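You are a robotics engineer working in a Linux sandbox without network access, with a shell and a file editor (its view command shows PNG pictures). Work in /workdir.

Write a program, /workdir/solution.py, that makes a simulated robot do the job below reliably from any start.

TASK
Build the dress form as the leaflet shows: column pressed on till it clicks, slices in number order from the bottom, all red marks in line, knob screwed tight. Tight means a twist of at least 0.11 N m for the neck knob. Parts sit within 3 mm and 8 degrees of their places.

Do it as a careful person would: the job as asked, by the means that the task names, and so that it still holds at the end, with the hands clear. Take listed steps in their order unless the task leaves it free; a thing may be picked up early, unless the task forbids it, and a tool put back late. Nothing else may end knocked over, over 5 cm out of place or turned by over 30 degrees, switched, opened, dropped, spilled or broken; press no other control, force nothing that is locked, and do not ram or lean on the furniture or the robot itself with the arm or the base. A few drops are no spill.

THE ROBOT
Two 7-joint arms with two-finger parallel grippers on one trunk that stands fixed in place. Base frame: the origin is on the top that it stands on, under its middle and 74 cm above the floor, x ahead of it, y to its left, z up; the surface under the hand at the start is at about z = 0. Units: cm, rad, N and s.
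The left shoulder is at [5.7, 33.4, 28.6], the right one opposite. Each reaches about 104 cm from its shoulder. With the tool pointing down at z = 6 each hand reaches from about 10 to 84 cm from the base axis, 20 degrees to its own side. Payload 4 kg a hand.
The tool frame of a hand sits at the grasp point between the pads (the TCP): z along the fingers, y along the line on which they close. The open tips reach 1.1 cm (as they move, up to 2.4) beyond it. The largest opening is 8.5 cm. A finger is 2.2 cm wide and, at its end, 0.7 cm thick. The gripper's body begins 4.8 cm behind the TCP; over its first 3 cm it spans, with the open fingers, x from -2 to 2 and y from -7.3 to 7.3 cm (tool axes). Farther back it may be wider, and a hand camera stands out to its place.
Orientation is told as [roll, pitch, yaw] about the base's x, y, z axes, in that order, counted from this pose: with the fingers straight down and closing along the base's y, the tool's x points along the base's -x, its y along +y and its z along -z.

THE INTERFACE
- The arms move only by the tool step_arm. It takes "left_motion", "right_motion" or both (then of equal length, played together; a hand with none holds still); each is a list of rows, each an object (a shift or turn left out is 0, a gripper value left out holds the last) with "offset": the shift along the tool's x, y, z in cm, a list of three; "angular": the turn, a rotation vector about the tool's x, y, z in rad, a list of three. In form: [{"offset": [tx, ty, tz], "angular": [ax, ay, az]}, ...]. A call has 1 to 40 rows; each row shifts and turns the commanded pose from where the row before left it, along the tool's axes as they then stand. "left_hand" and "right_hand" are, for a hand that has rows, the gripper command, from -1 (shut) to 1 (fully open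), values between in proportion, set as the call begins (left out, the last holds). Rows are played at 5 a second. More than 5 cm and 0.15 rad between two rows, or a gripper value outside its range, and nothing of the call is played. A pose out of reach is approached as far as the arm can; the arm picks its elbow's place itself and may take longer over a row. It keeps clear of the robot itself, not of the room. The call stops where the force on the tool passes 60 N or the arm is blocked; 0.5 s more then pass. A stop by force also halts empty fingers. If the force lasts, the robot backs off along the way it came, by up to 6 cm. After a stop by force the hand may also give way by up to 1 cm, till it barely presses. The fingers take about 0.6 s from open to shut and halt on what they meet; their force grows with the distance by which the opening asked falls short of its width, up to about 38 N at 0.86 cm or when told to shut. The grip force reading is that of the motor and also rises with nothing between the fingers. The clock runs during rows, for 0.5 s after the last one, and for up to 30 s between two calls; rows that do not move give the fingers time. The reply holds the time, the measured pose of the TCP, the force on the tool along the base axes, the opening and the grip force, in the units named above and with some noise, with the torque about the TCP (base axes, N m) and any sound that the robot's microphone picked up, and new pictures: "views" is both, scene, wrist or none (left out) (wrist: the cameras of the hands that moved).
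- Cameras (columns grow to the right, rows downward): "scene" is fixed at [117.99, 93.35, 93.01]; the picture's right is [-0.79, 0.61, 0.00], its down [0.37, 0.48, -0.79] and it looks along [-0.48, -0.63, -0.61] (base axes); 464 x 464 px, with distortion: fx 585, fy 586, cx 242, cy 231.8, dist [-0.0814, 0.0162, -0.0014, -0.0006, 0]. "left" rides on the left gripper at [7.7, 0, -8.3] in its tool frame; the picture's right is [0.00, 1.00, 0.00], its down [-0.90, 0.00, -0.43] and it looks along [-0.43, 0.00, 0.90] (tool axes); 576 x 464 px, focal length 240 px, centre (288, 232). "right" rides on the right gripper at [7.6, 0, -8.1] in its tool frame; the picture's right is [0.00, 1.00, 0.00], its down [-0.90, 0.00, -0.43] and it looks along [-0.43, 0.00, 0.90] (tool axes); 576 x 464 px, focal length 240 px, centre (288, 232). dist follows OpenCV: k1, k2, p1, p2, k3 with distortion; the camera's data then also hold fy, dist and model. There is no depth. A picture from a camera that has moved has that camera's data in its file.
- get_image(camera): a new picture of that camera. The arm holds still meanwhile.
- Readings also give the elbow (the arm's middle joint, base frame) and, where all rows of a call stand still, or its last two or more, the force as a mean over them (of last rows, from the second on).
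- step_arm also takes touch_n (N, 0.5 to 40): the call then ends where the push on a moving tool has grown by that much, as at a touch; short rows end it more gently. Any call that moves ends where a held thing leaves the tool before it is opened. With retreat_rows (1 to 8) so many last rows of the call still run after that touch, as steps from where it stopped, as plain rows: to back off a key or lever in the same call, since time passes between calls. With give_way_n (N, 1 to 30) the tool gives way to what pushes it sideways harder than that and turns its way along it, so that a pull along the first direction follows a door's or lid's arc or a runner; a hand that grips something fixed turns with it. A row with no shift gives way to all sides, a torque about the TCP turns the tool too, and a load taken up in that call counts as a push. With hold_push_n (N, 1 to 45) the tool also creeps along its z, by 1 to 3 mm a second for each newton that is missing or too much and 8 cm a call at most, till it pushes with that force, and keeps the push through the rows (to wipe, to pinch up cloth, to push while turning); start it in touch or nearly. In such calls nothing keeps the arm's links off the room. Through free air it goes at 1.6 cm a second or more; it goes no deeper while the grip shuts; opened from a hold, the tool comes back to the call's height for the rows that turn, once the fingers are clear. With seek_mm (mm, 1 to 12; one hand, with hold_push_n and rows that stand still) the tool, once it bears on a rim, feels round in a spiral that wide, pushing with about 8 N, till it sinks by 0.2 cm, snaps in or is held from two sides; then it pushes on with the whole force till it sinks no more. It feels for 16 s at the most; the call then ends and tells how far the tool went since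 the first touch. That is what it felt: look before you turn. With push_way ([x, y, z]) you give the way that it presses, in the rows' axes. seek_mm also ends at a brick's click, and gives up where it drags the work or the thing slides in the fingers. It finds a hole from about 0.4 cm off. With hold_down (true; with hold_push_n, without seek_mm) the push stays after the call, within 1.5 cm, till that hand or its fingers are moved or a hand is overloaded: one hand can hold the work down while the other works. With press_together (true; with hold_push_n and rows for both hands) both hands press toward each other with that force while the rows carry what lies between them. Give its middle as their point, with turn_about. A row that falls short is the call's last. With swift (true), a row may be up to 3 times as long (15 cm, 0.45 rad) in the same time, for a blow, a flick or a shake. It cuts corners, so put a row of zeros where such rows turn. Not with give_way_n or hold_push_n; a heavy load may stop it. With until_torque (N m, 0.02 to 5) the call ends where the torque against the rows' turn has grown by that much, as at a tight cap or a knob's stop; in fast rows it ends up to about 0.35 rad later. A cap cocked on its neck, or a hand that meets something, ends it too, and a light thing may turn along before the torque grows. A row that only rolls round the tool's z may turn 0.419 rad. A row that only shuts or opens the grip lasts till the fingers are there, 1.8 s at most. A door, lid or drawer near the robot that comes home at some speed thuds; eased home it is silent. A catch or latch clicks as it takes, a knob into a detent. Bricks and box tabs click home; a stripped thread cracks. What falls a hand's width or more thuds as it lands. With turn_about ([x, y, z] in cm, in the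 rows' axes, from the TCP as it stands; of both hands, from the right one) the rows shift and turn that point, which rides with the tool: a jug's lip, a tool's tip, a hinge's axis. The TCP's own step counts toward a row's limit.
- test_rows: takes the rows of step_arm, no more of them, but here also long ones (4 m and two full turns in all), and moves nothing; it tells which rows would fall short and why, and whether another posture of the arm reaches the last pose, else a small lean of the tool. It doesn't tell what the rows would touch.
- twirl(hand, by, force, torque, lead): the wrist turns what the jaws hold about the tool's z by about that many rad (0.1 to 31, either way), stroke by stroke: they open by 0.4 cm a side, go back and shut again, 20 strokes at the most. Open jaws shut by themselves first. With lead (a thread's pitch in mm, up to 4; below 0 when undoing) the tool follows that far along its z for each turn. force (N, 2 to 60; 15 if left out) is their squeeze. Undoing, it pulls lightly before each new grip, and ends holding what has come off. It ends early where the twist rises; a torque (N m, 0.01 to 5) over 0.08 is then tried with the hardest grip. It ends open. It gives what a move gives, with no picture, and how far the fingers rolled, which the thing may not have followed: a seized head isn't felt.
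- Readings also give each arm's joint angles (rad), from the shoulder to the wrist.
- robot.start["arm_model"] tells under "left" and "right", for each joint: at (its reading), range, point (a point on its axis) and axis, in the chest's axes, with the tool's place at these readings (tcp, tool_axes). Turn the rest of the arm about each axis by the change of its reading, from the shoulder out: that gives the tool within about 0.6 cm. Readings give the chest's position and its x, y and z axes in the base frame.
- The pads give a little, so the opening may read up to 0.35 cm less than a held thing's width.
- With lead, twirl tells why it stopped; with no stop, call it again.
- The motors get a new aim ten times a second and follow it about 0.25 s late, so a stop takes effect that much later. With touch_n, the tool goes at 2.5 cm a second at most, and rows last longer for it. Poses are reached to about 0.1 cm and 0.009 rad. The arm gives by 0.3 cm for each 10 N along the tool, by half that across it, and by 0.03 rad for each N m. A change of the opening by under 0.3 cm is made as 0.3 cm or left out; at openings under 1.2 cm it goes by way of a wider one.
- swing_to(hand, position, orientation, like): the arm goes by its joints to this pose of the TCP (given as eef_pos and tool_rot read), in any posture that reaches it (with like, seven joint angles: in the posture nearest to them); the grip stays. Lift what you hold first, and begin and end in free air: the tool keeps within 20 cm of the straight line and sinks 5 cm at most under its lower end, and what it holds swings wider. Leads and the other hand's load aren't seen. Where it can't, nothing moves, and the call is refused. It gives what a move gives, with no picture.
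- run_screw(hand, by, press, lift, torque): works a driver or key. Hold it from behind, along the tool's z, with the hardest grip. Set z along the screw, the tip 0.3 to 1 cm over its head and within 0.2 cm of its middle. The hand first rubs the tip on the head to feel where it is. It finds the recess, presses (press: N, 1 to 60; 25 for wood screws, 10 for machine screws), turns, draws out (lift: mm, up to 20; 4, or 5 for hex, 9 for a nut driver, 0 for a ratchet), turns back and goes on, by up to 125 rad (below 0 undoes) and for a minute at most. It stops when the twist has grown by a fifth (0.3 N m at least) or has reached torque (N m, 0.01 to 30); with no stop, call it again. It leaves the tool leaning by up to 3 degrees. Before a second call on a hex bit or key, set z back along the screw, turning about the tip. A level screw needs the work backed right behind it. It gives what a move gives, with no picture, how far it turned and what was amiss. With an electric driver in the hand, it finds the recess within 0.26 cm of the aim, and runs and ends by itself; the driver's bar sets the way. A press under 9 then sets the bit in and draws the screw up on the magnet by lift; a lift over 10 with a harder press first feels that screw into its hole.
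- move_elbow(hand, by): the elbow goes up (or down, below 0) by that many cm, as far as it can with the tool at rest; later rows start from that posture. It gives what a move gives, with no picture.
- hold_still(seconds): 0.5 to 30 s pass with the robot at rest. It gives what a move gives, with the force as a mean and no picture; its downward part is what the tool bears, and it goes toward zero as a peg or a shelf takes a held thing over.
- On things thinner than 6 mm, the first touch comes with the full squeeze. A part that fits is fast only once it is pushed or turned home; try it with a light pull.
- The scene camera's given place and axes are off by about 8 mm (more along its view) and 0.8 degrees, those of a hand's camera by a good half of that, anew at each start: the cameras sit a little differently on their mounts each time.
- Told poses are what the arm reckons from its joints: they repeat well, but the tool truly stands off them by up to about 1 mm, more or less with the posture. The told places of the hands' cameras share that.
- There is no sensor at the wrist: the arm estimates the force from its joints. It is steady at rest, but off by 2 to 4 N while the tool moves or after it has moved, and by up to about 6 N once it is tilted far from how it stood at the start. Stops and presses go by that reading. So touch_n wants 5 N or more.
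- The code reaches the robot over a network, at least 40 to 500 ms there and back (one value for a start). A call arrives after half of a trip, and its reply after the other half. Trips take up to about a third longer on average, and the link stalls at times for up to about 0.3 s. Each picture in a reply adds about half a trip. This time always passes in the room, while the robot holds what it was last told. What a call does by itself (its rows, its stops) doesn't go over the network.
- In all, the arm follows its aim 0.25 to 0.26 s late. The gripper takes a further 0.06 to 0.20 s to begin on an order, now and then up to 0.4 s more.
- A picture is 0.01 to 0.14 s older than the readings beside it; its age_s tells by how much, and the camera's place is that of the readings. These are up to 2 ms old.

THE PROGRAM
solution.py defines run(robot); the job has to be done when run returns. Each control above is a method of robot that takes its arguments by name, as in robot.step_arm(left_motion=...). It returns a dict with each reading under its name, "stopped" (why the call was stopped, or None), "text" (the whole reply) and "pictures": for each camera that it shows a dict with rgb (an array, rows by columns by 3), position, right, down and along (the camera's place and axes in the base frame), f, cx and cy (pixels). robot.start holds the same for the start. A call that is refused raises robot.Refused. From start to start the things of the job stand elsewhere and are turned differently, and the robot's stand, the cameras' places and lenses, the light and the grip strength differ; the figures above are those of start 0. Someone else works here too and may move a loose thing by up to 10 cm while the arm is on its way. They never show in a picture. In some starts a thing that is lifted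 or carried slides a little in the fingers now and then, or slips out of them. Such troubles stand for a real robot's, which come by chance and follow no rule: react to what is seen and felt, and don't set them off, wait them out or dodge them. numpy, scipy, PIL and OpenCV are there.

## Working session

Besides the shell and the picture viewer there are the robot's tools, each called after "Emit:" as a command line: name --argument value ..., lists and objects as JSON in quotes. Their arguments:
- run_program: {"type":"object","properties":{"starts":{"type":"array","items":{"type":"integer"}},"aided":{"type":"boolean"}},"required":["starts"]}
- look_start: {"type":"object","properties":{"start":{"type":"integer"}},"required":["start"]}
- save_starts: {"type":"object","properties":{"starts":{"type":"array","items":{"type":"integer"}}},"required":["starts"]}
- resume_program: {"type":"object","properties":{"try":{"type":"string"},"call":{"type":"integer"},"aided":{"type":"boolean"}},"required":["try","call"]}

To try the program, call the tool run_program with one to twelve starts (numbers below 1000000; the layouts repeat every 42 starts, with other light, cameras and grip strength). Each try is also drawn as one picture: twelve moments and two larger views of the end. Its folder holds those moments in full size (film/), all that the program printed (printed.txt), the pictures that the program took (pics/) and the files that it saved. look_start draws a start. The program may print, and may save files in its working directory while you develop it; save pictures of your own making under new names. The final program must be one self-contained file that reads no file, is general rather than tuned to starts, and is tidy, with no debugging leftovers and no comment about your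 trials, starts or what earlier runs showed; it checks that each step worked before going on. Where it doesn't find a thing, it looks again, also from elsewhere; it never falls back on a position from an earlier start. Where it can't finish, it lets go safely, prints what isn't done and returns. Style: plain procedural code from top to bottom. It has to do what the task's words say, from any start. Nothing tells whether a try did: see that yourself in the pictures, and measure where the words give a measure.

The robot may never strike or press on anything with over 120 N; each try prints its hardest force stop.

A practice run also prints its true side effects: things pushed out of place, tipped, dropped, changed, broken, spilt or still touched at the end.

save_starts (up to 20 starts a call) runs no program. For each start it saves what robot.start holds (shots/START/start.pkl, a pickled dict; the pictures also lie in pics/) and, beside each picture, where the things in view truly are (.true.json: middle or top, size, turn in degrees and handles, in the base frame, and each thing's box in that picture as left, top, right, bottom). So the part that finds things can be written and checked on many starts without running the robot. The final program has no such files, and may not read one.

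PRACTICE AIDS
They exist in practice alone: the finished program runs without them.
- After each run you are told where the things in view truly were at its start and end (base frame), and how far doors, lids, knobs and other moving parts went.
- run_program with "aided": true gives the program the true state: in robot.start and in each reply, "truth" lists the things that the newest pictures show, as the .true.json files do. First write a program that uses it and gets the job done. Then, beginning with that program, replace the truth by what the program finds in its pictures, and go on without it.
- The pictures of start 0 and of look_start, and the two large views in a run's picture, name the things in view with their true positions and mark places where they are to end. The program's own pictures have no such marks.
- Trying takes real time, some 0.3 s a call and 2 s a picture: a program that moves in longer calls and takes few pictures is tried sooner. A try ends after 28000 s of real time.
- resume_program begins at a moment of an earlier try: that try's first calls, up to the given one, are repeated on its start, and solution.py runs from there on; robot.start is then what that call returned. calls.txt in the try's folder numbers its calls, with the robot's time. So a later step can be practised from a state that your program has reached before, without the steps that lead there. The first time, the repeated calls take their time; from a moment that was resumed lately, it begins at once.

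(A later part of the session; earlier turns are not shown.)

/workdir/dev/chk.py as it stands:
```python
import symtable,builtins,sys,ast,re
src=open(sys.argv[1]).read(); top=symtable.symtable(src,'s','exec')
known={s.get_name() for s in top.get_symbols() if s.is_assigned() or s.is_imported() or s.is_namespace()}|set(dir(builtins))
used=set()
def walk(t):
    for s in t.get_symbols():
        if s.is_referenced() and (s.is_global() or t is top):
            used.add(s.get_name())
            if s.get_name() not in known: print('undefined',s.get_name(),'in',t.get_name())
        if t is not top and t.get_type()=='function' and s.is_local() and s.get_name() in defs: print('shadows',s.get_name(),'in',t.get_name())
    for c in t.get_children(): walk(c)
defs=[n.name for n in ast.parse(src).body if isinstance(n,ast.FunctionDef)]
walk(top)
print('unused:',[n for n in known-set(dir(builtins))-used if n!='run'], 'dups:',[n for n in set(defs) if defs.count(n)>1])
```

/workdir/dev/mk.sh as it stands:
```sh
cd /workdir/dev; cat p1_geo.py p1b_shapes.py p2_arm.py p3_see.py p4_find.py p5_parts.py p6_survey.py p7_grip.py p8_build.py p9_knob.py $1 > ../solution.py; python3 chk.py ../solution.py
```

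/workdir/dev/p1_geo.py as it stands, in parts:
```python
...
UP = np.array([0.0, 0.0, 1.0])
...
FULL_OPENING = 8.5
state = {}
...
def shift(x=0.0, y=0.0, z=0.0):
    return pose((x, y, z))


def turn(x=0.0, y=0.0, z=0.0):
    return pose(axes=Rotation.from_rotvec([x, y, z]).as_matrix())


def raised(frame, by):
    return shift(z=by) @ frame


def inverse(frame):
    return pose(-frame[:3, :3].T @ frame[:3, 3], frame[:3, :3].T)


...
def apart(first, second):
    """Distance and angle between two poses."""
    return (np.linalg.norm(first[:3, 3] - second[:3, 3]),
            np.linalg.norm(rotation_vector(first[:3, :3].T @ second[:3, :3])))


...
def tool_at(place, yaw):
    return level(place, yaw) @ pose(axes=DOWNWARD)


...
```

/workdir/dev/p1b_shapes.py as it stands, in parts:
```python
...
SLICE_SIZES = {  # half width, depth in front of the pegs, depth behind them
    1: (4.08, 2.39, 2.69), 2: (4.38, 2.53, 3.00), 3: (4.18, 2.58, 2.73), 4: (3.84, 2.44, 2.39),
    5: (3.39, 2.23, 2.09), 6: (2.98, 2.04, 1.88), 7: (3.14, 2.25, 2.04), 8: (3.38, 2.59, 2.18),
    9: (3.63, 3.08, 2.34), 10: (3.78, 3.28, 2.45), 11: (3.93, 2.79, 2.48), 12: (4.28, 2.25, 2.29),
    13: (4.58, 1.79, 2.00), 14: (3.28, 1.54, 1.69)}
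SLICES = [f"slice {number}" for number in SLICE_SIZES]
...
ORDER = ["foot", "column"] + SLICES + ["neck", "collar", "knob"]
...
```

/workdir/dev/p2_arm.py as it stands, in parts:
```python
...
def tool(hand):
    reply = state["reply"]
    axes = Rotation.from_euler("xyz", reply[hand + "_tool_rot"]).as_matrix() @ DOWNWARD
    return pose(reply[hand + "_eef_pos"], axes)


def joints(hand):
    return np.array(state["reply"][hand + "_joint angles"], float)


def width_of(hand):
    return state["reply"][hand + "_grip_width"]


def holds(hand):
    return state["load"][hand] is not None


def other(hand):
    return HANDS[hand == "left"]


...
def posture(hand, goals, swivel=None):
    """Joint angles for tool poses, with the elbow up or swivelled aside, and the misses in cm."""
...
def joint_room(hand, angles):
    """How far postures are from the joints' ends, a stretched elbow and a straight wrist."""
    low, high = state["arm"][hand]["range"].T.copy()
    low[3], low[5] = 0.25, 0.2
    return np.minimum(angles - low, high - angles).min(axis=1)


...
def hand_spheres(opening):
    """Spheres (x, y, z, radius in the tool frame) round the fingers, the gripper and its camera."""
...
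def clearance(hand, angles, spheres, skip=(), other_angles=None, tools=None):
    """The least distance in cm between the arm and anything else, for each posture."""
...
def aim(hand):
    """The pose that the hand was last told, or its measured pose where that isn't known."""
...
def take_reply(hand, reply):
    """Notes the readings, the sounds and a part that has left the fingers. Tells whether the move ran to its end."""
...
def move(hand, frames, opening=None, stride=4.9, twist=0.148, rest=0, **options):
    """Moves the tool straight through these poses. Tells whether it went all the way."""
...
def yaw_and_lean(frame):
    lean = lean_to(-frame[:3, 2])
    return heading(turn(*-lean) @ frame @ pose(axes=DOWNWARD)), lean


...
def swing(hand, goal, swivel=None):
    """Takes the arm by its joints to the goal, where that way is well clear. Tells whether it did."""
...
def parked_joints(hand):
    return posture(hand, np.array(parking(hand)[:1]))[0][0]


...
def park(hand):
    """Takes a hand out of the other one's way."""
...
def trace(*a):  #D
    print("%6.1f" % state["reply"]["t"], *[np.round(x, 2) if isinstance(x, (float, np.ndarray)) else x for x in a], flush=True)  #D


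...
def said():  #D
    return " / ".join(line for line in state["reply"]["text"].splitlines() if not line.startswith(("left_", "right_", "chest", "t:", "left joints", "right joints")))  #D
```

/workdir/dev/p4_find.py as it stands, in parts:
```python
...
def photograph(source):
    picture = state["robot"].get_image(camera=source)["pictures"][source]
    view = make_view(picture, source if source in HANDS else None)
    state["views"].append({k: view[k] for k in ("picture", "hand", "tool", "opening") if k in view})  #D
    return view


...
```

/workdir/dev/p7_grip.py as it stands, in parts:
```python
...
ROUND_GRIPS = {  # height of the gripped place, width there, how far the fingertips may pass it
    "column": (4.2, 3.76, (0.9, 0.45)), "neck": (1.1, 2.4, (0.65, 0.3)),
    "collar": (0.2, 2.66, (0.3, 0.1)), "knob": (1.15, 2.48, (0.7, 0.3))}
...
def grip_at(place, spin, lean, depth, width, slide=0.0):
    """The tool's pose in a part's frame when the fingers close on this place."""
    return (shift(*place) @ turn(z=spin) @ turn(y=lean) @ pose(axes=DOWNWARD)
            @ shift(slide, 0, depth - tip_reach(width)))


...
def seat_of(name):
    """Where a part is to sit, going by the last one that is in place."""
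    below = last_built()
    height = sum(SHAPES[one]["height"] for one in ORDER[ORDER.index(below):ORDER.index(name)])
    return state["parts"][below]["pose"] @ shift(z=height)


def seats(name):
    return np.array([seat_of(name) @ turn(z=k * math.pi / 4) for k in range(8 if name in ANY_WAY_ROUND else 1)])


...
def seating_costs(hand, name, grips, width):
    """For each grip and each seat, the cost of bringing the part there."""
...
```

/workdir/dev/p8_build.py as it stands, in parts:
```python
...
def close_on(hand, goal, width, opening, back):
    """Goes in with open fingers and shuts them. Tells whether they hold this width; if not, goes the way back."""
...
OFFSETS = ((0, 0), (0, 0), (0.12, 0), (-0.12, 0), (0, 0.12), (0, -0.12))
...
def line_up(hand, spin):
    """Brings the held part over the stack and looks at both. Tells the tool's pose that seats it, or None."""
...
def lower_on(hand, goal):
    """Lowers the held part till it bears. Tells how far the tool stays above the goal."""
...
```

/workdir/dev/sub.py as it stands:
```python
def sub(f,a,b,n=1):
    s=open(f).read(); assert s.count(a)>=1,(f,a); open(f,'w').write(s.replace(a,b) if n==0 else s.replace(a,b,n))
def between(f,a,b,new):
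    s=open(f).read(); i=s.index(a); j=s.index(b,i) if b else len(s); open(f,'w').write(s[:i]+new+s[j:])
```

```bash
cd /workdir; head -22 runs/012_start3/printed.txt | cut -c1-250; ls runs/012_start3/pics; tail -52 runs/012_start3/calls.txt | tr '\n' ';'
```

```text
 869.3 bracing plan left inf [0.   1.57 0.  ]
 869.3 bracing plan right 0.73 [ 0.   -1.57  0.  ]
 880.1 confirm knob knob 0.92 [44.62 49.54 1.21 yaw -84.1 tilt 0.2]
 883.8 pick knob left [44.61 49.50 1.20 yaw -84.2 tilt 0.2] 0.04 0.89 slant 0.0 open 2.0 cost 0.29
 889.9    shut 2.44 2.48 44.8 [ 1.29 -0.28 -0.14] [1.5, -0.1, 1.0]
 902.8 brace right [ 0.23  0.9   0.    1.57 -1.74  1.44 -0.66] (np.float64(0.03910811055761758), np.float64(0.0028307324373455624))
 908.1    shut 3.24 3.23 44.2 [ 0.27 -0.1   0.28] [-3.3, 1.4, -0.1]
True
 914.6    in hand [-0.93 -1.6  -0.05] [ 7.89 15.72  8.56] 0.64
 914.6    stack collar [56.58 11.79 26.10 yaw 90.8 tilt 0.1] [-0.23  0.87 -0.02] 0.76 off axis [ 0.05 -1.43]
 918.3    steer [-0.62  0.62 -0.  ] [ 0.62 -0.62  0.72]
 920.9    down [ 0.02 -0.42  6.82] True [0.2, 0.1, 0.6]
 928.7    first turn 4.52 [ 0.12  0.65 -0.59  1.06  0.36  1.51  2.35] [-0.78 -2.42  5.82] [-0.7, 0.0, 4.8] [0.08, 0.05, 0.12] 
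 931.0    pull False [-0.4  0.6  4.4] [1.6, 0.9, -8.9] 
 932.9    stopped stopped in row 4 (right hand): the held thing left the tool; the commanded pose is now the measured one
 932.9 no glide left [ 0.21  0.65 -0.55  0.77  0.35  1.78  2.24] [56.   4.  34.5]
False
-2.8 2.8
 940.9 back -2.15 1.12 [-0.07 -0.57  0.2 ] [0.9, 0.6, 0.4] [0.02, 0.22, 0.01] [-0.18, -0.06, -0.47] 3.4 
 942.7 shut -2.14 1.12 [ 0.03 -0.17  0.2 ] [0.9, 0.8, 0.9] [-0.03, 0.22, 0.01] [-0.16, -0.06, -0.49] 2.64 
 946.4 STOP -0.23 -0.28 [ 0.23 -0.37  0.2 ] [-0.2, -0.1, 0.4] [0.03, -0.11, 0.12] [-0.23, -0.07, -0.5] 2.64 stopped in row 7 (left hand): the torque grew by the amount asked; the commanded pose is now the measured one
 948.1 rest -0.23 -0.28 [ 0.23 -0.27  0.2 ] [-0.3, -0.2, 0.2] [0.02, -0.1, 0.12] [-0.23, -0.06, -0.51] 2.64 
506_right.json
506_right.png
509_left.json
509_left.png
511_left.json
511_left.png
513_left.json
513_left.png
525_scene.json
525_scene.png
527_left.json
527_left.png
534_scene.json
534_scene.png
540_scene.json
540_scene.png
557_scene.json
557_scene.png
452 868.9 s step_arm;453 869.3 s get_image;454 874.6 s step_arm;455 877.1 s step_arm;456 877.5 s get_image;457 880.1 s step_arm;458 880.7 s get_image;459 883.8 s step_arm;460 884.2 s get_image;461 885.7 s step_arm;462 888.0 s step_arm;463 889.9 s step_arm;464 891.5 s step_arm;465 893.6 s step_arm;466 901.4 s swing_to;467 902.8 s step_arm;468 904.2 s step_arm;469 906.2 s step_arm;470 908.1 s step_arm;471 908.5 s get_image;472 914.6 s step_arm;473 915.0 s get_image;474 917.0 s step_arm;475 918.3 s step_arm;476 920.9 s step_arm;477 928.7 s step_arm;478 931.0 s step_arm;479 932.9 s step_arm;480 933.3 s get_image;481 935.4 s step_arm;482 940.9 s step_arm;483 942.7 s step_arm;484 946.4 s step_arm;485 948.1 s step_arm;486 948.5 s get_image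;487 950.7 s step_arm;488 952.8 s step_arm;489 954.9 s step_arm;490 957.0 s step_arm;491 959.2 s step_arm;492 961.3 s step_arm;493 963.3 s step_arm;494 965.5 s step_arm;495 967.5 s step_arm;496 969.7 s step_arm;497 971.6 s step_arm;498 973.0 s step_arm;499 976.7 s step_arm;500 978.6 s step_arm;501 980.5 s step_arm;502 984.6 s step_arm;503 985.0 s get_image;
```

View /workdir/runs/012_start3/film.png

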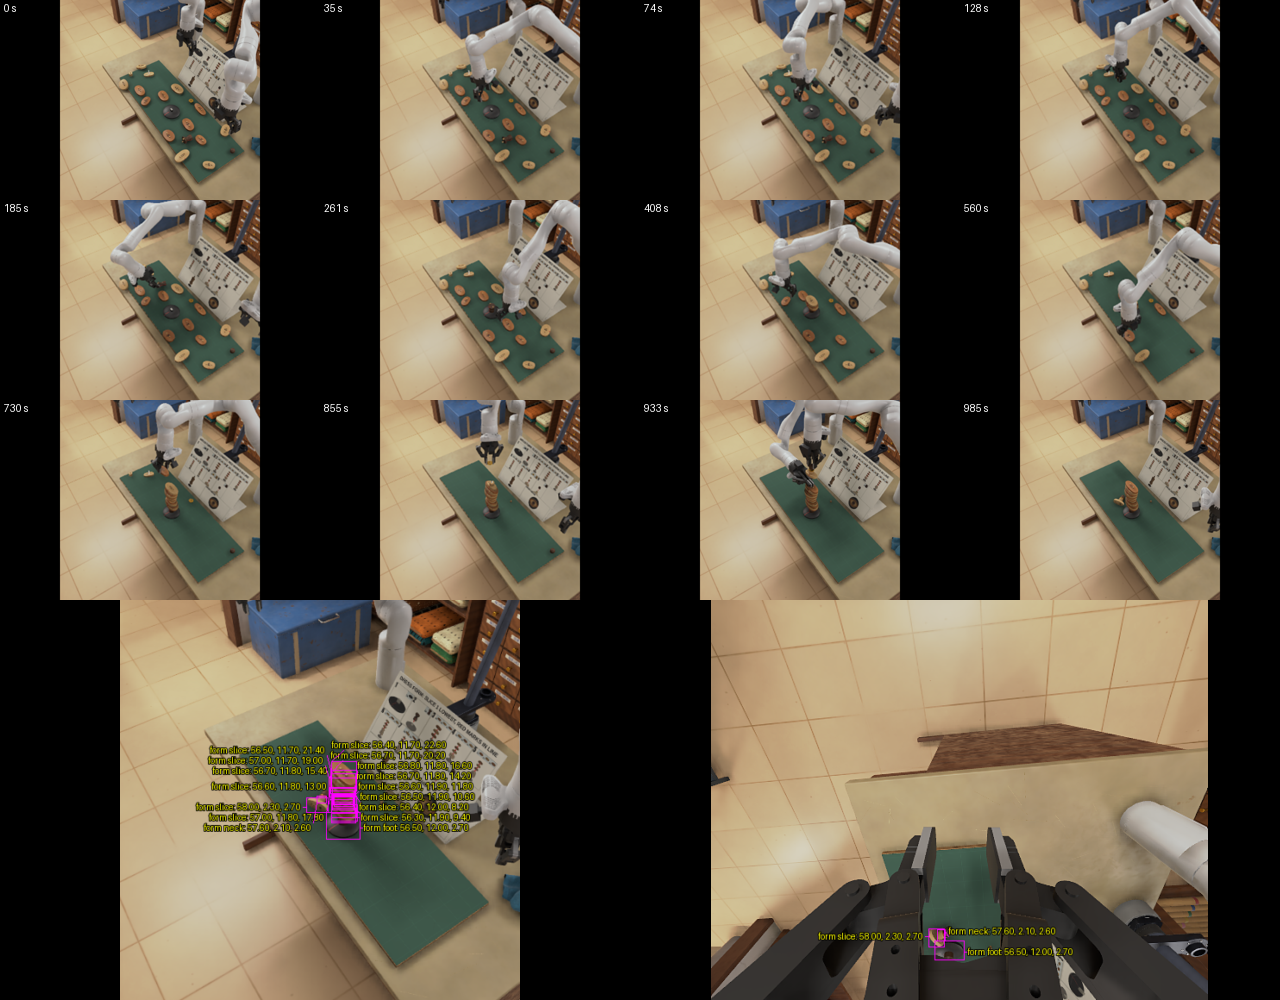

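```bash
cd /workdir/dev; cat > p9_knob.py <<'EOF'


# ---------------------------------------------------------------- screwing the knob on

KNOB_GRIP = grip_at((0, 0, ROUND_GRIPS["knob"][0]), 0, 0, 0.55, ROUND_GRIPS["knob"][1])
BRACE_RISE, TIGHT = 12.0, 0.17


def bracing_plan(hand):
    """How this hand can hold the top slice from the side while the other turns the knob, or None.

    Tells the tool's pose, the width held and the elbow's swivel.
    """
    half_width, front, back = SLICE_SIZES[len(SLICES)]
    options = np.array([(quarter, lean, swivel) for quarter in range(4) for swivel in (0, -0.8, 0.8, -1.6, 1.6)
                        for lean in (1.57, -1.57, -1.48, -1.39)])
    widths = np.where(options[:, 0] % 2, 2 * half_width, front + back)
    goals = np.array([state["parts"][SLICES[-1]]["pose"] @ shift(0, (back - front) / 2 * (1 - quarter % 2), 0.25)
                      @ turn(z=quarter * math.pi / 2) @ shift(-0.8 * np.sign(lean))
                      @ grip_at((0, 0, 0), 0, lean, 0, width, 1.1 * np.sign(lean))
                      for (quarter, lean, _), width in zip(options, widths)])
    skip, spheres = ORDER[-6:], hand_spheres(6.0)
    costs = 0.8 * (options[:, 0] % 2) + 0.1 * np.abs(options[:, 2])
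    for stage in (raised(goals, BRACE_RISE), goals):
        angles, miss = posture(hand, stage, options[:, 2])
        room = joint_room(hand, angles)
        gaps = clearance(hand, angles, spheres, skip, parked_joints(other(hand)), stage)
        across = np.maximum(0, angles[:, 0] * (1 if hand == "right" else -1) - 0.9)
        costs += np.where((miss < 0.15) & (room > 0.07) & (gaps > 1.0),
                          2 * np.maximum(0, 0.3 - room) + 0.3 * np.maximum(0, 2.5 - gaps) + 3 * across, np.inf)
    turning = posture(other(hand), seats("knob") @ KNOB_GRIP)[0]
    gaps = np.min([clearance(hand, angles, spheres, skip, theirs, goals) for theirs in turning], axis=0)
    costs += np.where(gaps > 0.5, 0.6 * np.maximum(0, 2.5 - gaps), np.inf)
    k = np.argmin(costs)
    trace("bracing plan", hand, costs[k], options[k], gaps[k])  #D
    return (goals[k], widths[k], options[k, 2]) if np.isfinite(costs[k]) else None


def brace(hand):
    """Takes hold of the top slice from the side, so that the slices don't turn with the knob."""
    goal, width, swivel = state["braces"][hand]
    park(other(hand))
    park(hand)
    if any(swing(hand, raised(goal, BRACE_RISE + more), swivel) for more in (0, 5, 10)):
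        move(hand, [raised(goal, 6)], FULL_OPENING, rest=1)
        trace("brace", hand, joints(hand), apart(tool(hand), raised(goal, 6)))  #D
        if apart(tool(hand), raised(goal, 6))[0] < 0.5 and close_on(hand, goal, width, min(FULL_OPENING, width + 2.5), UP):
            state["bracing"] = hand
        else:
            move(hand, [raised(goal, BRACE_RISE)])
            park(hand)


def unbrace():
    """Lets go of the top slice and takes that hand away."""
    hand, state["bracing"] = state["bracing"], None
    if hand:
        move(hand, [], min(FULL_OPENING, width_of(hand) + 2.5), rest=5)
        move(hand, [raised(aim(hand), by) for by in (0.5, 1.5, 3, 6, BRACE_RISE)])
        park(hand)


def wrench(hand):
    """The force on a hand and its torque about the stud's axis, in N and N m."""
    force, arm = np.array(state["reply"][hand + "_ft_force"]), (tool(hand) - seat_of("knob"))[:3, 3] / 100
    return force, state["reply"][hand + "_torque"][2] + np.cross(arm, force)[2]


def start_thread(hand):
    """Sets the held knob on the stud and turns it on a little. Tells whether it then stands a light pull."""
    in_hand = state["load"][hand][1]
    rolls = posture(hand, seats("knob") @ inverse(in_hand))[0][:, 6]
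    spin = np.argmin(seating_costs(hand, "knob", inverse(in_hand)[None], width_of(hand))[0] + 0.7 * rolls) * math.pi / 4
    for offset in OFFSETS:
        goal = line_up(hand, spin) if holds(hand) else None
        if goal is None:
            break
        lower_on(hand, shift(*offset) @ goal)
        axis, by = shift(*offset) @ seat_of("knob"), min(4.6, 2.8 - joints(hand)[6])
        move(hand, [axis @ turn(z=-step) @ inverse(axis) @ aim(hand) for step in np.arange(0.14, by, 0.14)],
             rest=1, hold_push_n=5)
        trace("   first turn", by, joints(hand), (tool(hand) - goal)[:3, 3] * 10, state["reply"][hand + "_ft_force"], wrench(other(hand))[0], wrench(other(hand))[1], said()[:200])  #D
        move(hand, [raised(aim(hand), 0.2)], rest=2)
        bearing, before = tool(hand), wrench(other(hand))[0]
        trace("   eased", (tool(hand) - goal)[:3, 3] * 10, state["reply"][hand + "_ft_force"], before)  #D
        for _ in range(4):
            move(hand, [raised(aim(hand), 0.3)], stride=0.15, rest=2)
            trace("   pull", (tool(hand) - bearing)[:3, 3] * 10, state["reply"][hand + "_ft_force"], wrench(other(hand))[0] - before, said()[:200])  #D
            if (wrench(other(hand))[0] - before)[2] > 2.0:
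                move(hand, [bearing], stride=0.3)
                return True
    return False
EOF
cat > ed6.py <<'EOF'
from sub import *
between('e9.py','    print(brace',None,'''    brace(other(hand))
    assert start_thread(hand)
    state["load"][hand] = None
    def tell(w):
        r = state["reply"]
        trace(w, joints(hand)[[2, 6]], (tool(hand) - centre)[:3, 3] * 10, r[hand + "_ft_force"], r[hand + "_torque"][2], wrench(other(hand))[0] - f0, round((wrench(other(hand))[1] - t0) * 1000), width_of(hand), said()[:170])
    yaw = yaw_and_lean(tool(hand))[0]
    centre = tool_at((seat_of("knob") @ KNOB_GRIP)[:3, 3], yaw)
    move(hand, [], 3.4, rest=3)
    move(hand, [centre], rest=1)
    f0, t0 = wrench(other(hand))
    tell("open")
    for k in range(4):
        take_reply(hand, robot.twirl(hand=hand, by=31, force=20, torque=0.15, lead=1.0)); tell("twirl")
        state["aim"][hand] = None
        if state["reply"]["stopped"]:
            break
    photograph("scene")
    photograph(hand)
    move(hand, [], 0.0, rest=5); tell("shut")
    for k in range(14):
        move(hand, [aim(hand) @ turn(z=0.02 if k < 8 else 0.08)], twist=0.02, rest=3); tell("more")
    move(hand, [], 3.4, rest=4); tell("open")
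    move(hand, [raised(aim(hand), 5)])
    park(hand)
    unbrace()
''')
EOF
python3 ed6.py; sh mk.sh "blob3.py e9.py"
```

```text
shadows slopes in slice_rests
unused: ['TIGHT', 'mount', 'label', 'slice_shape', 'survey', 'make_room'] dups: []
```

Emit:
resume_program --try "011_start3" --call 453

```text
start 3: the program ran to its end; ended at 1151 s after 54 calls; force stops 0; side effects: none; picture: runs/013_start3/film.png
truly, at the start (base frame, cm): form foot middle [56.5, 12.0, 2.7], turned 90.0 degrees; form slice middle [53.9, 24.2, 2.2], turned 84.0 degrees; form slice middle [44.0, -0.2, 2.2], turned 97.0 degrees; form slice middle [63.7, -11.6, 2.2], turned 87.0 degrees; form slice middle [39.4, 38.3, 2.2], turned -150.0 degrees; form slice middle [64.8, -2.5, 2.2], turned 27.0 degrees; form slice middle [59.4, 48.9, 2.2], turned 138.0 degrees; form slice middle [54.1, 35.6, 2.2], turned 97.0 degrees; form slice middle [52.6, -29.4, 2.1], turned 134.0 degrees; form slice middle [66.4, 24.2, 2.2], turned -89.0 degrees; form slice middle [69.7, -21.6, 1.9], turned 82.0 degrees; form slice middle [54.1, -0.2, 2.2], turned 84.0 degrees; form slice middle [67.4, 37.6, 2.2], turned -174.0 degrees; form slice middle [42.1, 19.6, 2.2], turned -93.0 degrees; form slice middle [52.1, -20.4, 3.4], turned 162.0 degrees; form neck middle [61.8, -26.8, 2.2], turned -41.0 degrees
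truly, at the end (base frame, cm): form foot middle [56.5, 12.0, 2.7], turned 90.0 degrees; form slice middle [56.4, 12.0, 8.2], turned 90.0 degrees; form slice middle [56.3, 12.0, 9.4], turned 90.0 degrees; form slice middle [56.5, 11.9, 10.6], turned 91.0 degrees; form slice middle [56.6, 11.9, 11.8], turned 91.0 degrees; form slice middle [56.7, 11.8, 13.0], turned 91.0 degrees; form slice middle [56.7, 11.8, 14.2], turned 91.0 degrees; form slice middle [56.7, 11.8, 15.4], turned 91.0 degrees; form slice middle [56.8, 11.8, 16.6], turned 92.0 degrees; form slice middle [57.0, 11.8, 17.8], turned 92.0 degrees; form slice middle [57.0, 11.8, 19.0], turned 91.0 degrees; form slice middle [56.7, 11.8, 20.2], turned 91.0 degrees; form slice middle [56.5, 11.8, 21.4], turned 91.0 degrees; form slice middle [56.4, 11.8, 22.6], turned 90.0 degrees; form slice middle [56.4, 11.8, 25.0], turned 91.0 degrees; form neck middle [56.5, 11.8, 25.1], turned -98.0 degrees
t 0.2] [-1.75  1.17 -0.07] 0.7 off axis [-1.47 -1.12]
 919.2    steer [-1.72 -0.51  0.  ] [ 0.32 -0.19 -0.04]
 921.5    down [ 0.82 -0.29  6.16] True [0.7, 0.4, 1.1]
 929.3    first turn 4.6 [ 0.21  0.62 -0.37  1.05  0.2   1.5   1.68] [ 0.22 -1.49  5.16] [2.5, -1.3, 4.0] [-4.5  2.8 -1.5] -0.39 
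 930.8    eased [ 0.02 -1.19  5.26] [3.6, -2.8, 0.8] [-4.5  3.2 -1.7]
 932.7    pull [0.1 0.1 0.7] [4.0, -2.7, -2.0] [-0.6 -0.6  2.1] 
 936.7 open [-0.36  1.67] [-0.35  0.93  1.2 ] [1.7, 0.0, 1.3] 0.01 [0. 0. 0.] 0 3.4 
1008.8 twirl [-0.72  2.74] [ 1.35  0.03 -1.1 ] [1.1, 0.2, 0.2] 0.03 [-0.7 -0.4  1.1] -151 3.56 fingers rolled: 16.93 / strokes: 6
1080.7 twirl [-0.74  2.74] [ 0.95  0.13 -2.2 ] [1.2, -0.4, -1.5] 0.03 [-1.1  0.3  1. ] -297 3.6 fingers rolled: 15.708 / strokes: 6
1104.1 twirl [ 0.01 -0.31] [ 0.75 -0.17 -1.7 ] [1.9, -0.2, 0.5] 0.05 [-0.1 -0.6 -0.4] -82 3.6 fingers rolled: 0.541 / strokes: 2 / stopped: the twist at the wrist rose to the torque asked for
1107.4 shut [ 0.01 -0.31] [ 0.95 -0.27 -1.4 ] [2.7, -0.5, 0.0] 0.01 [ 0.  -0.2 -0.5] -190 2.44 
1109.3 more [ 0.  -0.3] [ 1.05 -0.27 -1.4 ] [2.0, 0.2, 0.2] 0.19 [ 0.8 -0.5 -1.5] -37 2.44 
1111.0 more [ 0.   -0.28] [ 1.15 -0.27 -1.4 ] [0.8, -0.7, 0.6] 0.22 [-0.7 -0.6 -0.3] -131 2.44 
1112.7 more [-0.   -0.26] [ 1.15 -0.27 -1.4 ] [-0.2, 0.1, -0.1] 0.21 [-0.9 -0.5 -0.2] -404 2.44 
1114.4 more [-0.01 -0.24] [ 1.05 -0.27 -1.4 ] [1.0, 0.4, -0.7] 0.11 [-1.2 -0.3 -0.6] -379 2.44 
1116.1 more [-0.01 -0.22] [ 1.15 -0.27 -1.4 ] [3.8, -1.1, -0.7] 0.23 [-0.7  0.   0.1] -381 2.44 
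1118.0 more [-0.02 -0.21] [ 1.15 -0.27 -1.4 ] [2.5, -0.5, 0.3] 0.22 [ 0.  -0.1 -0.5] -130 2.44 
1119.7 more [-0.02 -0.19] [ 1.15 -0.27 -1.4 ] [1.1, -0.1, 0.1] 0.24 [ 0.6  0.3 -1. ] -100 2.44 
1121.6 more [-0.03 -0.17] [ 1.15 -0.27 -1.4 ] [1.6, -1.1, 0.7] 0.2 [ 0.5  0.2 -0.3] -71 2.44 
1123.9 more [-0.04 -0.09] [ 1.15 -0.17 -1.4 ] [0.5, 0.3, -0.3] 0.33 [ 0.2 -0.4  0.4] -297 2.44 
1126.3 more [-0.06 -0.02] [ 1.15 -0.27 -1.4 ] [-0.2, 1.8, 0.1] 0.22 [-0.2 -0.2  0.5] -443 2.44 
1128.7 more [-0.08  0.04] [ 1.15 -0.27 -1.4 ] [1.1, 1.2, 1.5] 0.29 [-0.5 -0.7  0.5] -548 2.44 
1131.0 more [-0.1   0.12] [ 1.15 -0.17 -1.4 ] [0.4, -0.6, 1.6] 0.37 [-0.5 -0.6  0.4] -568 2.44 
1133.2 more [-0.12  0.19] [ 1.25 -0.17 -1.5 ] [0.8, -0.7, 0.5] 0.44 [-0.3 -0.7  0.2] -545 2.44 
1135.7 more [-0.13  0.27] [ 1.15 -0.27 -1.5 ] [0.2, -0.1, -0.3] 0.37 [-0.4 -0.5  0.6] -496 2.44 
1138.0 open [-0.14  0.28] [ 1.15 -0.27 -1.5 ] [0.6, 0.1, -0.3] 0.07 [-0.5 -0.8  0.1] -79 3.4
```

```bash
cd /workdir; ls runs | tail -3; head -14 runs/013_start3/printed.txt | cut -c1-220; grep -c heard runs/013_start3/printed.txt; ls runs/013_start3/pics runs/013_start3/film
```

```text
011_start7
012_start3
013_start3
 869.3 bracing plan left inf [0.   1.57 0.  ] -2.34
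 869.3 bracing plan right 0.0 [ 0.   -1.48  0.  ] 2.58
 879.9 confirm knob knob 0.89 [44.61 49.49 1.20 yaw -84.0 tilt 0.2]
 883.7 pick knob left [44.60 49.50 1.20 yaw -84.1 tilt 0.2] 0.02 0.89 slant 0.0 open 2.0 cost 0.31
 889.7    shut 2.44 2.48 44.3 [ 0.99 -0.24 -0.06] [-0.1, -0.1, 1.8]
 903.0 brace right [ 0.22  0.85 -0.04  1.56 -1.66  1.33 -0.73] (np.float64(0.09433817738779335), np.float64(0.0008943923783208711))
 908.4    shut 3.24 3.23 44.9 [-0.51  0.32 -0.72] [-2.4, 1.4, 0.9]
 915.2    in hand [-1.3  -1.33  0.47] [  1.29 -25.52 -20.94] 0.81
 915.2    stack collar [56.43 11.82 26.09 yaw 92.0 tilt 0.2] [-1.75  1.17 -0.07] 0.7 off axis [-1.47 -1.12]
 919.2    steer [-1.72 -0.51  0.  ] [ 0.32 -0.19 -0.04]
 921.5    down [ 0.82 -0.29  6.16] True [0.7, 0.4, 1.1]
 929.3    first turn 4.6 [ 0.21  0.62 -0.37  1.05  0.2   1.5   1.68] [ 0.22 -1.49  5.16] [2.5, -1.3, 4.0] [-4.5  2.8 -1.5] -0.39 
 930.8    eased [ 0.02 -1.19  5.26] [3.6, -2.8, 0.8] [-4.5  3.2 -1.7]
 932.7    pull [0.1 0.1 0.7] [4.0, -2.7, -2.0] [-0.6 -0.6  2.1] 
0
runs/013_start3/film:
00_869s.png
01_869s.png
02_915s.png
03_915s.png
04_1009s.png
05_1009s.png
06_1081s.png
07_1081s.png
08_1105s.png
09_1105s.png
10_1151s.png
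11_1151s.png

runs/013_start3/pics:
507_right.json
507_right.png
510_left.json
510_left.png
512_left.json
512_left.png
514_left.json
514_left.png
527_left.json
527_left.png
542_scene.json
542_scene.png
543_left.json
543_left.png
```

View /workdir/runs/013_start3/film.png

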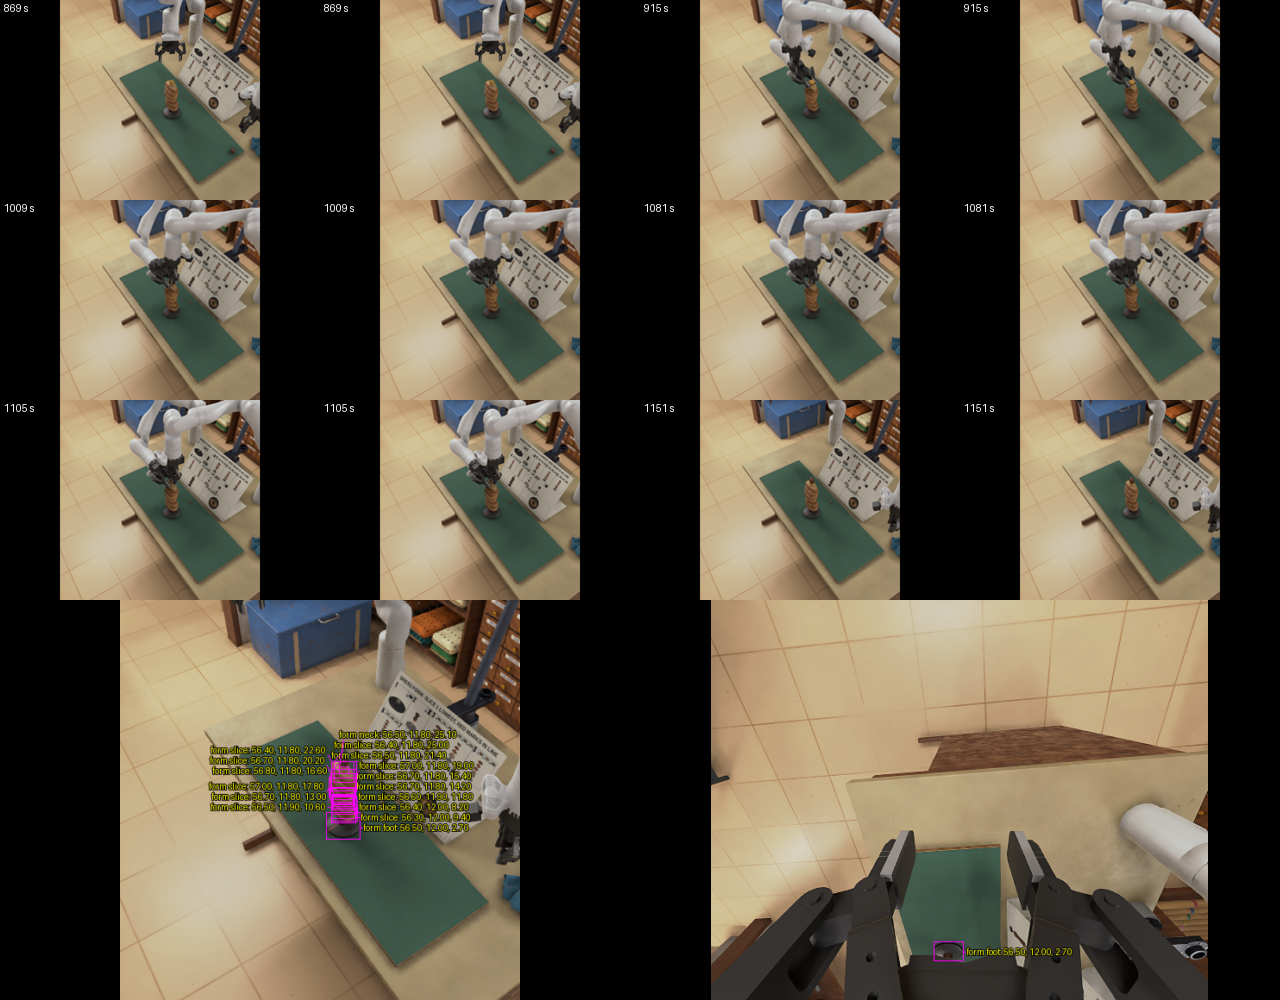

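```bash
cd /workdir/dev; wc -l p*.py; cat mk.sh; cat p1_geo.py p1b_shapes.py
```

```text
   85 p1_geo.py
  140 p1b_shapes.py
  438 p2_arm.py
  214 p3_see.py
   89 p4_find.py
  264 p5_parts.py
  161 p6_survey.py
  140 p7_grip.py
  244 p8_build.py
   92 p9_knob.py
 1867 total
cd /workdir/dev; cat p1_geo.py p1b_shapes.py p2_arm.py p3_see.py p4_find.py p5_parts.py p6_survey.py p7_grip.py p8_build.py p9_knob.py $1 > ../solution.py; python3 chk.py ../solution.py
"""Builds the dress form: column, slices 1 to 14, neck, collar and knob."""
import math

import cv2
import numpy as np
from scipy import linalg, ndimage
from scipy.spatial.transform import Rotation

# Lengths are in cm and angles in rad. A pose is a 4 x 4 matrix, in the base frame unless told.
HANDS = ("left", "right")
UP = np.array([0.0, 0.0, 1.0])
DOWNWARD = np.diag([-1.0, 1.0, -1.0])
FULL_OPENING = 8.5

state = {}


# ---------------------------------------------------------------- poses

def pose(place=(0, 0, 0), axes=None):
    result = np.eye(4)
    result[:3, 3] = place
    if axes is not None:
        result[:3, :3] = axes
    return result


def shift(x=0.0, y=0.0, z=0.0):
    return pose((x, y, z))


def turn(x=0.0, y=0.0, z=0.0):
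    return pose(axes=Rotation.from_rotvec([x, y, z]).as_matrix())


def raised(frame, by):
    return shift(z=by) @ frame


def inverse(frame):
    return pose(-frame[:3, :3].T @ frame[:3, 3], frame[:3, :3].T)


def carry(frame, points):
    return np.asarray(points) @ frame[:3, :3].T + frame[:3, 3]


def unit(vectors):
    return vectors / (np.linalg.norm(vectors, axis=-1, keepdims=True) + 1e-12)


def wrap(angle):
    return (angle + math.pi) % (2 * math.pi) - math.pi


def heading(frame):
    return math.atan2(frame[1, 0], frame[0, 0])


def tilt(frame):
    return math.acos(np.clip(frame[2, 2], -1, 1))


def rotation_vector(axes):
    return Rotation.from_matrix(axes).as_rotvec()


def apart(first, second):
    """Distance and angle between two poses."""
    return (np.linalg.norm(first[:3, 3] - second[:3, 3]),
            np.linalg.norm(rotation_vector(first[:3, :3].T @ second[:3, :3])))


def level(place, yaw):
    return shift(*place) @ turn(z=yaw)


def tool_at(place, yaw):
    return level(place, yaw) @ pose(axes=DOWNWARD)


def lean_to(direction):
    """The shortest rotation vector that turns the vertical into this direction."""
    across = np.cross(UP, direction)
    return unit(across) * math.atan2(np.linalg.norm(across), direction[2])


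# ---------------------------------------------------------------- the parts' shapes
# A part's frame has its origin under its middle, z up its axis and its red mark toward -y.

MAT_HALF, MAT_TOP = (15.0, 41.0), 1.2
SLICE_THICKNESS, PEG_OFFSET, PEG_HEIGHT, STUD_TOP = 1.2, 1.3, 0.7, 4.3
SLICE_SIZES = {  # half width, depth in front of the pegs, depth behind them
    1: (4.08, 2.39, 2.69), 2: (4.38, 2.53, 3.00), 3: (4.18, 2.58, 2.73), 4: (3.84, 2.44, 2.39),
    5: (3.39, 2.23, 2.09), 6: (2.98, 2.04, 1.88), 7: (3.14, 2.25, 2.04), 8: (3.38, 2.59, 2.18),
    9: (3.63, 3.08, 2.34), 10: (3.78, 3.28, 2.45), 11: (3.93, 2.79, 2.48), 12: (4.28, 2.25, 2.29),
    13: (4.58, 1.79, 2.00), 14: (3.28, 1.54, 1.69)}
SLICES = [f"slice {number}" for number in SLICE_SIZES]


def oval(half_width, front, back, power=2.0, count=48):
    angle = (np.arange(count) + 0.5) * 2 * math.pi / count
    cos, sin = np.cos(angle), np.sin(angle)
    radius = (np.abs(cos) ** power + np.abs(sin) ** power) ** (-1 / power)
    return np.c_[half_width * radius * cos, np.where(sin < 0, front, back) * radius * sin]


def rectangle(half_x, half_y, count=6):
    share = np.linspace(-1, 1, count, endpoint=False)
    side = np.r_[np.c_[np.ones(count), share], np.c_[-share, np.ones(count)]]
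    return np.r_[side, -side] * (half_x, half_y)


def loft(section, profile, x=0.0, y=0.0, weight=1.0):
    """The edges of a solid whose section is scaled along a profile of (scale, height).

    Each row holds a point, the edge's direction, the normals of its two faces and a weight.
    """
    profile = np.array(profile, float)
    fine = [profile[:1]]
    for low, high in zip(profile, profile[1:]):
        fine.append(np.linspace(low, high, 2 + int(abs(high[1] - low[1]) / 0.35))[1:])
    rings = np.array([np.c_[section * scale + (x, y), np.full(len(section), z)] for scale, z in np.vstack(fine)])
    rise, ahead = np.diff(rings, axis=0), np.roll(rings, -1, axis=1) - rings
    around = ahead + np.roll(ahead, 1, axis=1)
    bands = unit(np.cross(around[:-1] + around[1:], rise))
    cap = np.tile(UP, (1, len(section), 1))
    facets = unit(np.cross(ahead[:-1] + ahead[1:], rise))
    rims = np.concatenate([rings, unit(around), np.r_[-cap, bands], np.r_[bands, cap]], axis=2)
    seams = np.concatenate([rings[:-1] + rise / 2, unit(rise), np.roll(facets, 1, axis=1), facets], axis=2)
    edges = np.r_[rims.reshape(-1, 12), seams.reshape(-1, 12)]
    return np.c_[edges, np.full(len(edges), weight)]


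def lathe(profile, count=40, **where):
    return loft(oval(1, 1, 1, count=count), profile, **where)


def pegs(height):
    profile = [(0.35, height), (0.35, height + PEG_HEIGHT - 0.1), (0.27, height + PEG_HEIGHT)]
    return [lathe(profile, 16, x=side * PEG_OFFSET, weight=0.3) for side in (-1, 1)]


def shape(solids, height, blocks, cores=()):
    """A part: its edges, the height at which the next part sits, prisms round it and prisms inside it."""
    edges = np.vstack(solids)
    return {"edges": edges, "height": height, "blocks": blocks, "cores": cores,
            "skin": edges[np.linspace(0, len(edges) - 1, 70).astype(int), :3]}


def disc(radius, bottom, top):
    return radius, radius, bottom, top, radius


def slice_shape(number):
    half_width, front, back = SLICE_SIZES[number]
    body = loft(oval(half_width, front, back, 2.35, 96), [(1, 0), (1, SLICE_THICKNESS)])
    body[body[:, 2] < 0.01, 12] = 0.3
    deep = max(front, back)
    plate = (half_width, deep, 0, SLICE_THICKNESS, 0.9 * deep)
    if number == 14:
        stud = lathe([(0.3, SLICE_THICKNESS), (0.3, STUD_TOP)], 16, weight=0.3)
        return shape([body, stud], SLICE_THICKNESS, [plate, disc(0.3, 0, STUD_TOP)])
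    return shape([body] + pegs(SLICE_THICKNESS), SLICE_THICKNESS, [plate, (1.65, 0.38, 0, 1.9, 0.38)])


def bore(radius, bottom, top):
    """The two mouths of a hole, each seen only from its own side."""
    rims = lathe([(radius, bottom), (radius, top)], 16, weight=0.5)
    rims = rims[(np.abs(rims[:, 5]) < 0.5) & (np.abs(rims[:, 8] + rims[:, 11]) > 0.5)]
    rims[:, 6:9] = rims[:, 9:12] = np.outer(np.sign(rims[:, 8] + rims[:, 11]), UP / 2)
    return rims


SHAPES = {name: slice_shape(number) for name, number in zip(SLICES, SLICE_SIZES)}
SHAPES["mat"] = shape([loft(rectangle(14.82, 40.8, 60), [(1, MAT_TOP - 0.01), (1, MAT_TOP)], weight=0.5)], MAT_TOP, [])
SHAPES["foot"] = shape(
    [lathe([(4.8, 0.2), (4.8, 0.92), (3.6, 1.3), (1.5, 1.6)], 64), loft(rectangle(0.79, 0.49), [(1, 1.6), (1, 3.0)])],
    1.6, [disc(4.8, 0, 1.6), (0.8, 0.5, 0, 3.0, 0)], [disc(4.6, 0, 0.8), disc(3.4, 0, 1.1)])
SHAPES["column"] = shape(
    [lathe([(1.5, 0), (1.5, 1.5), (1.19, 1.85), (1.08, 2.5), (1.19, 3.26), (1.88, 3.88), (1.88, 4.5)])] + pegs(4.5),
    4.5, [disc(1.5, 0, 3.6), disc(1.88, 3.6, 5.2)], [disc(1.4, 0.05, 1.4), disc(1, 0.1, 4), disc(1.8, 3.9, 4.45)])
SHAPES["neck"] = shape([lathe([(1.2, 0.04), (1.2, 1.96)], 32), bore(0.33, 0, 2.0)], 2.0, [disc(1.2, 0, 2.0)])
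SHAPES["collar"] = shape([lathe([(1.33, 0.02), (1.33, 0.3)], 32), bore(0.35, 0, 0.32)], 0.3, [disc(1.35, 0, 0.3)])
SHAPES["knob"] = shape([lathe([(0.92, 0), (1.24, 0.5), (1.24, 1.6), (1.0, 2.08), (0.35, 2.4)], 32), bore(0.33, 0, 1)[:16]],
                       2.4, [disc(1.25, 0, 2.4)], [disc(1.1, 0.45, 1.7)])
ORDER = ["foot", "column"] + SLICES + ["neck", "collar", "knob"]

LOOKS = {  # tone (see tones), then the least and greatest length and width of a patch that shows the part
    "foot": ((0.35, -0.15, -0.3), (8.0, 12.0, 7.5, 11.0)), "column": ((0.61, 0.05, -0.35), (3.4, 7.5, 2.6, 5.0)),
    "orange": ((0.71, 0.26, 0.22), (5.2, 10.8, 3.0, 7.2)), "pale": ((0.52, 0.19, 0.55), (5.0, 10.5, 2.7, 7.2)),
    "neck": ((0.55, 0.22, 0.5), (2.0, 4.2, 1.6, 3.3)), "collar": ((0.65, 0.85, 0.1), (2.2, 3.6, 1.8, 3.4)),
    "knob": ((0.61, 0.05, -0.35), (2.1, 3.9, 1.6, 3.2))}
KIND = {name: name for name in ORDER} | {name: ("orange", "pale")[k % 2] for k, name in enumerate(SLICES)}
DIGITS = """
...+##+... ...+##+... ..+####+.. ..+####+.. .....+##.. .########. ...+###... +########. ..+####+.. ..+###+...
..##++##.. ..####+... .###+###+. .#######+. ....+###.. .###+++++. ..###+##.. .########. .###++##+. .+##+###..
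.+#+..+#+. .#++##+... .##...+##. .##...###. ....#+##.. .##....... .+#+...+.. ......+#+. .##...+##. .##...+#+.
.##....##. .+..##+... ......+##. ......+##. ...##.##.. .##....... .##....... ......##.. .##...+##. +##....##.
.##....##. ....##+... ......###. ......##+. ..+#..##.. .##+####+. .##..++... .....##+.. .+#+..##+. +##....##.
.##....##+ ....##+... .....###.. ...+###+.. ..#+..##.. .########. .##+####+. ....+##... ..+####+.. .##+..+##.
.##....##+ ....##+... ....###... ....####.. .##...##+. .++...+##+ .##+..+##. ....##+... .+##++##+. .+#######.
.##...+##+ ....##+... ...###.... ......+##. +#+...##+. .......##+ .##....##+ ...+##.... +##....##. ...++..##.
.##...+##+ ....##+... ..##+..... .+.....##. ########## .......##+ .##....##+ ...##+.... +##....##. .......##.
.+#+..###. ....##+... .##+...... +##...+##. ++++++##++ +##...+##. .+#+...##. ...##..... +##....##. .+#...##+.
..######.. .+++###++. +########. .#######+. ......##.. .#######+. ..##++##+. ..+##..... .###++###. .+######..
...+##+... .########. +########. ..+####+.. ......+#.. ..+###+... ...+###+.. ..+##..... ..+####+.. ..+###+...
"""


def label(number):
    """A slice's printed number: a grid of points on its top and the ink at each."""
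    rows = [line.split() for line in DIGITS.strip().splitlines()]
    ink = np.pad([[".+#".index(dot) for digit in str(number) for dot in row[int(digit)]] for row in rows], ((2, 2), (1, 1)))
    scale = 1.0 if number < 10 else 0.7
    x, y = np.meshgrid(*((np.arange(count) - (count - 1) / 2) * scale for count in ink.shape[::-1]))
    points = np.dstack([0.12 * x - (1.9 if number == 14 else 0), -0.1275 * y, np.full_like(x, SLICE_THICKNESS)])
    return points, ink.astype(np.float32)


LABELS = {name: label(number) for name, number in zip(SLICES, SLICE_SIZES)}
RED_MARKS = {name: np.linspace((0, 0.15 - size[1], 1.2), (0, 0.45 - size[1], 1.2), 3)
             for name, size in zip(SLICES, SLICE_SIZES.values())}
RED_MARKS["foot"] = np.linspace((0, -2.0, 1.53), (0, -4.2, 1.15), 8)
RED_MARKS["column"] = np.linspace((0, -1.05, 4.5), (0, -1.75, 4.5), 4)
```

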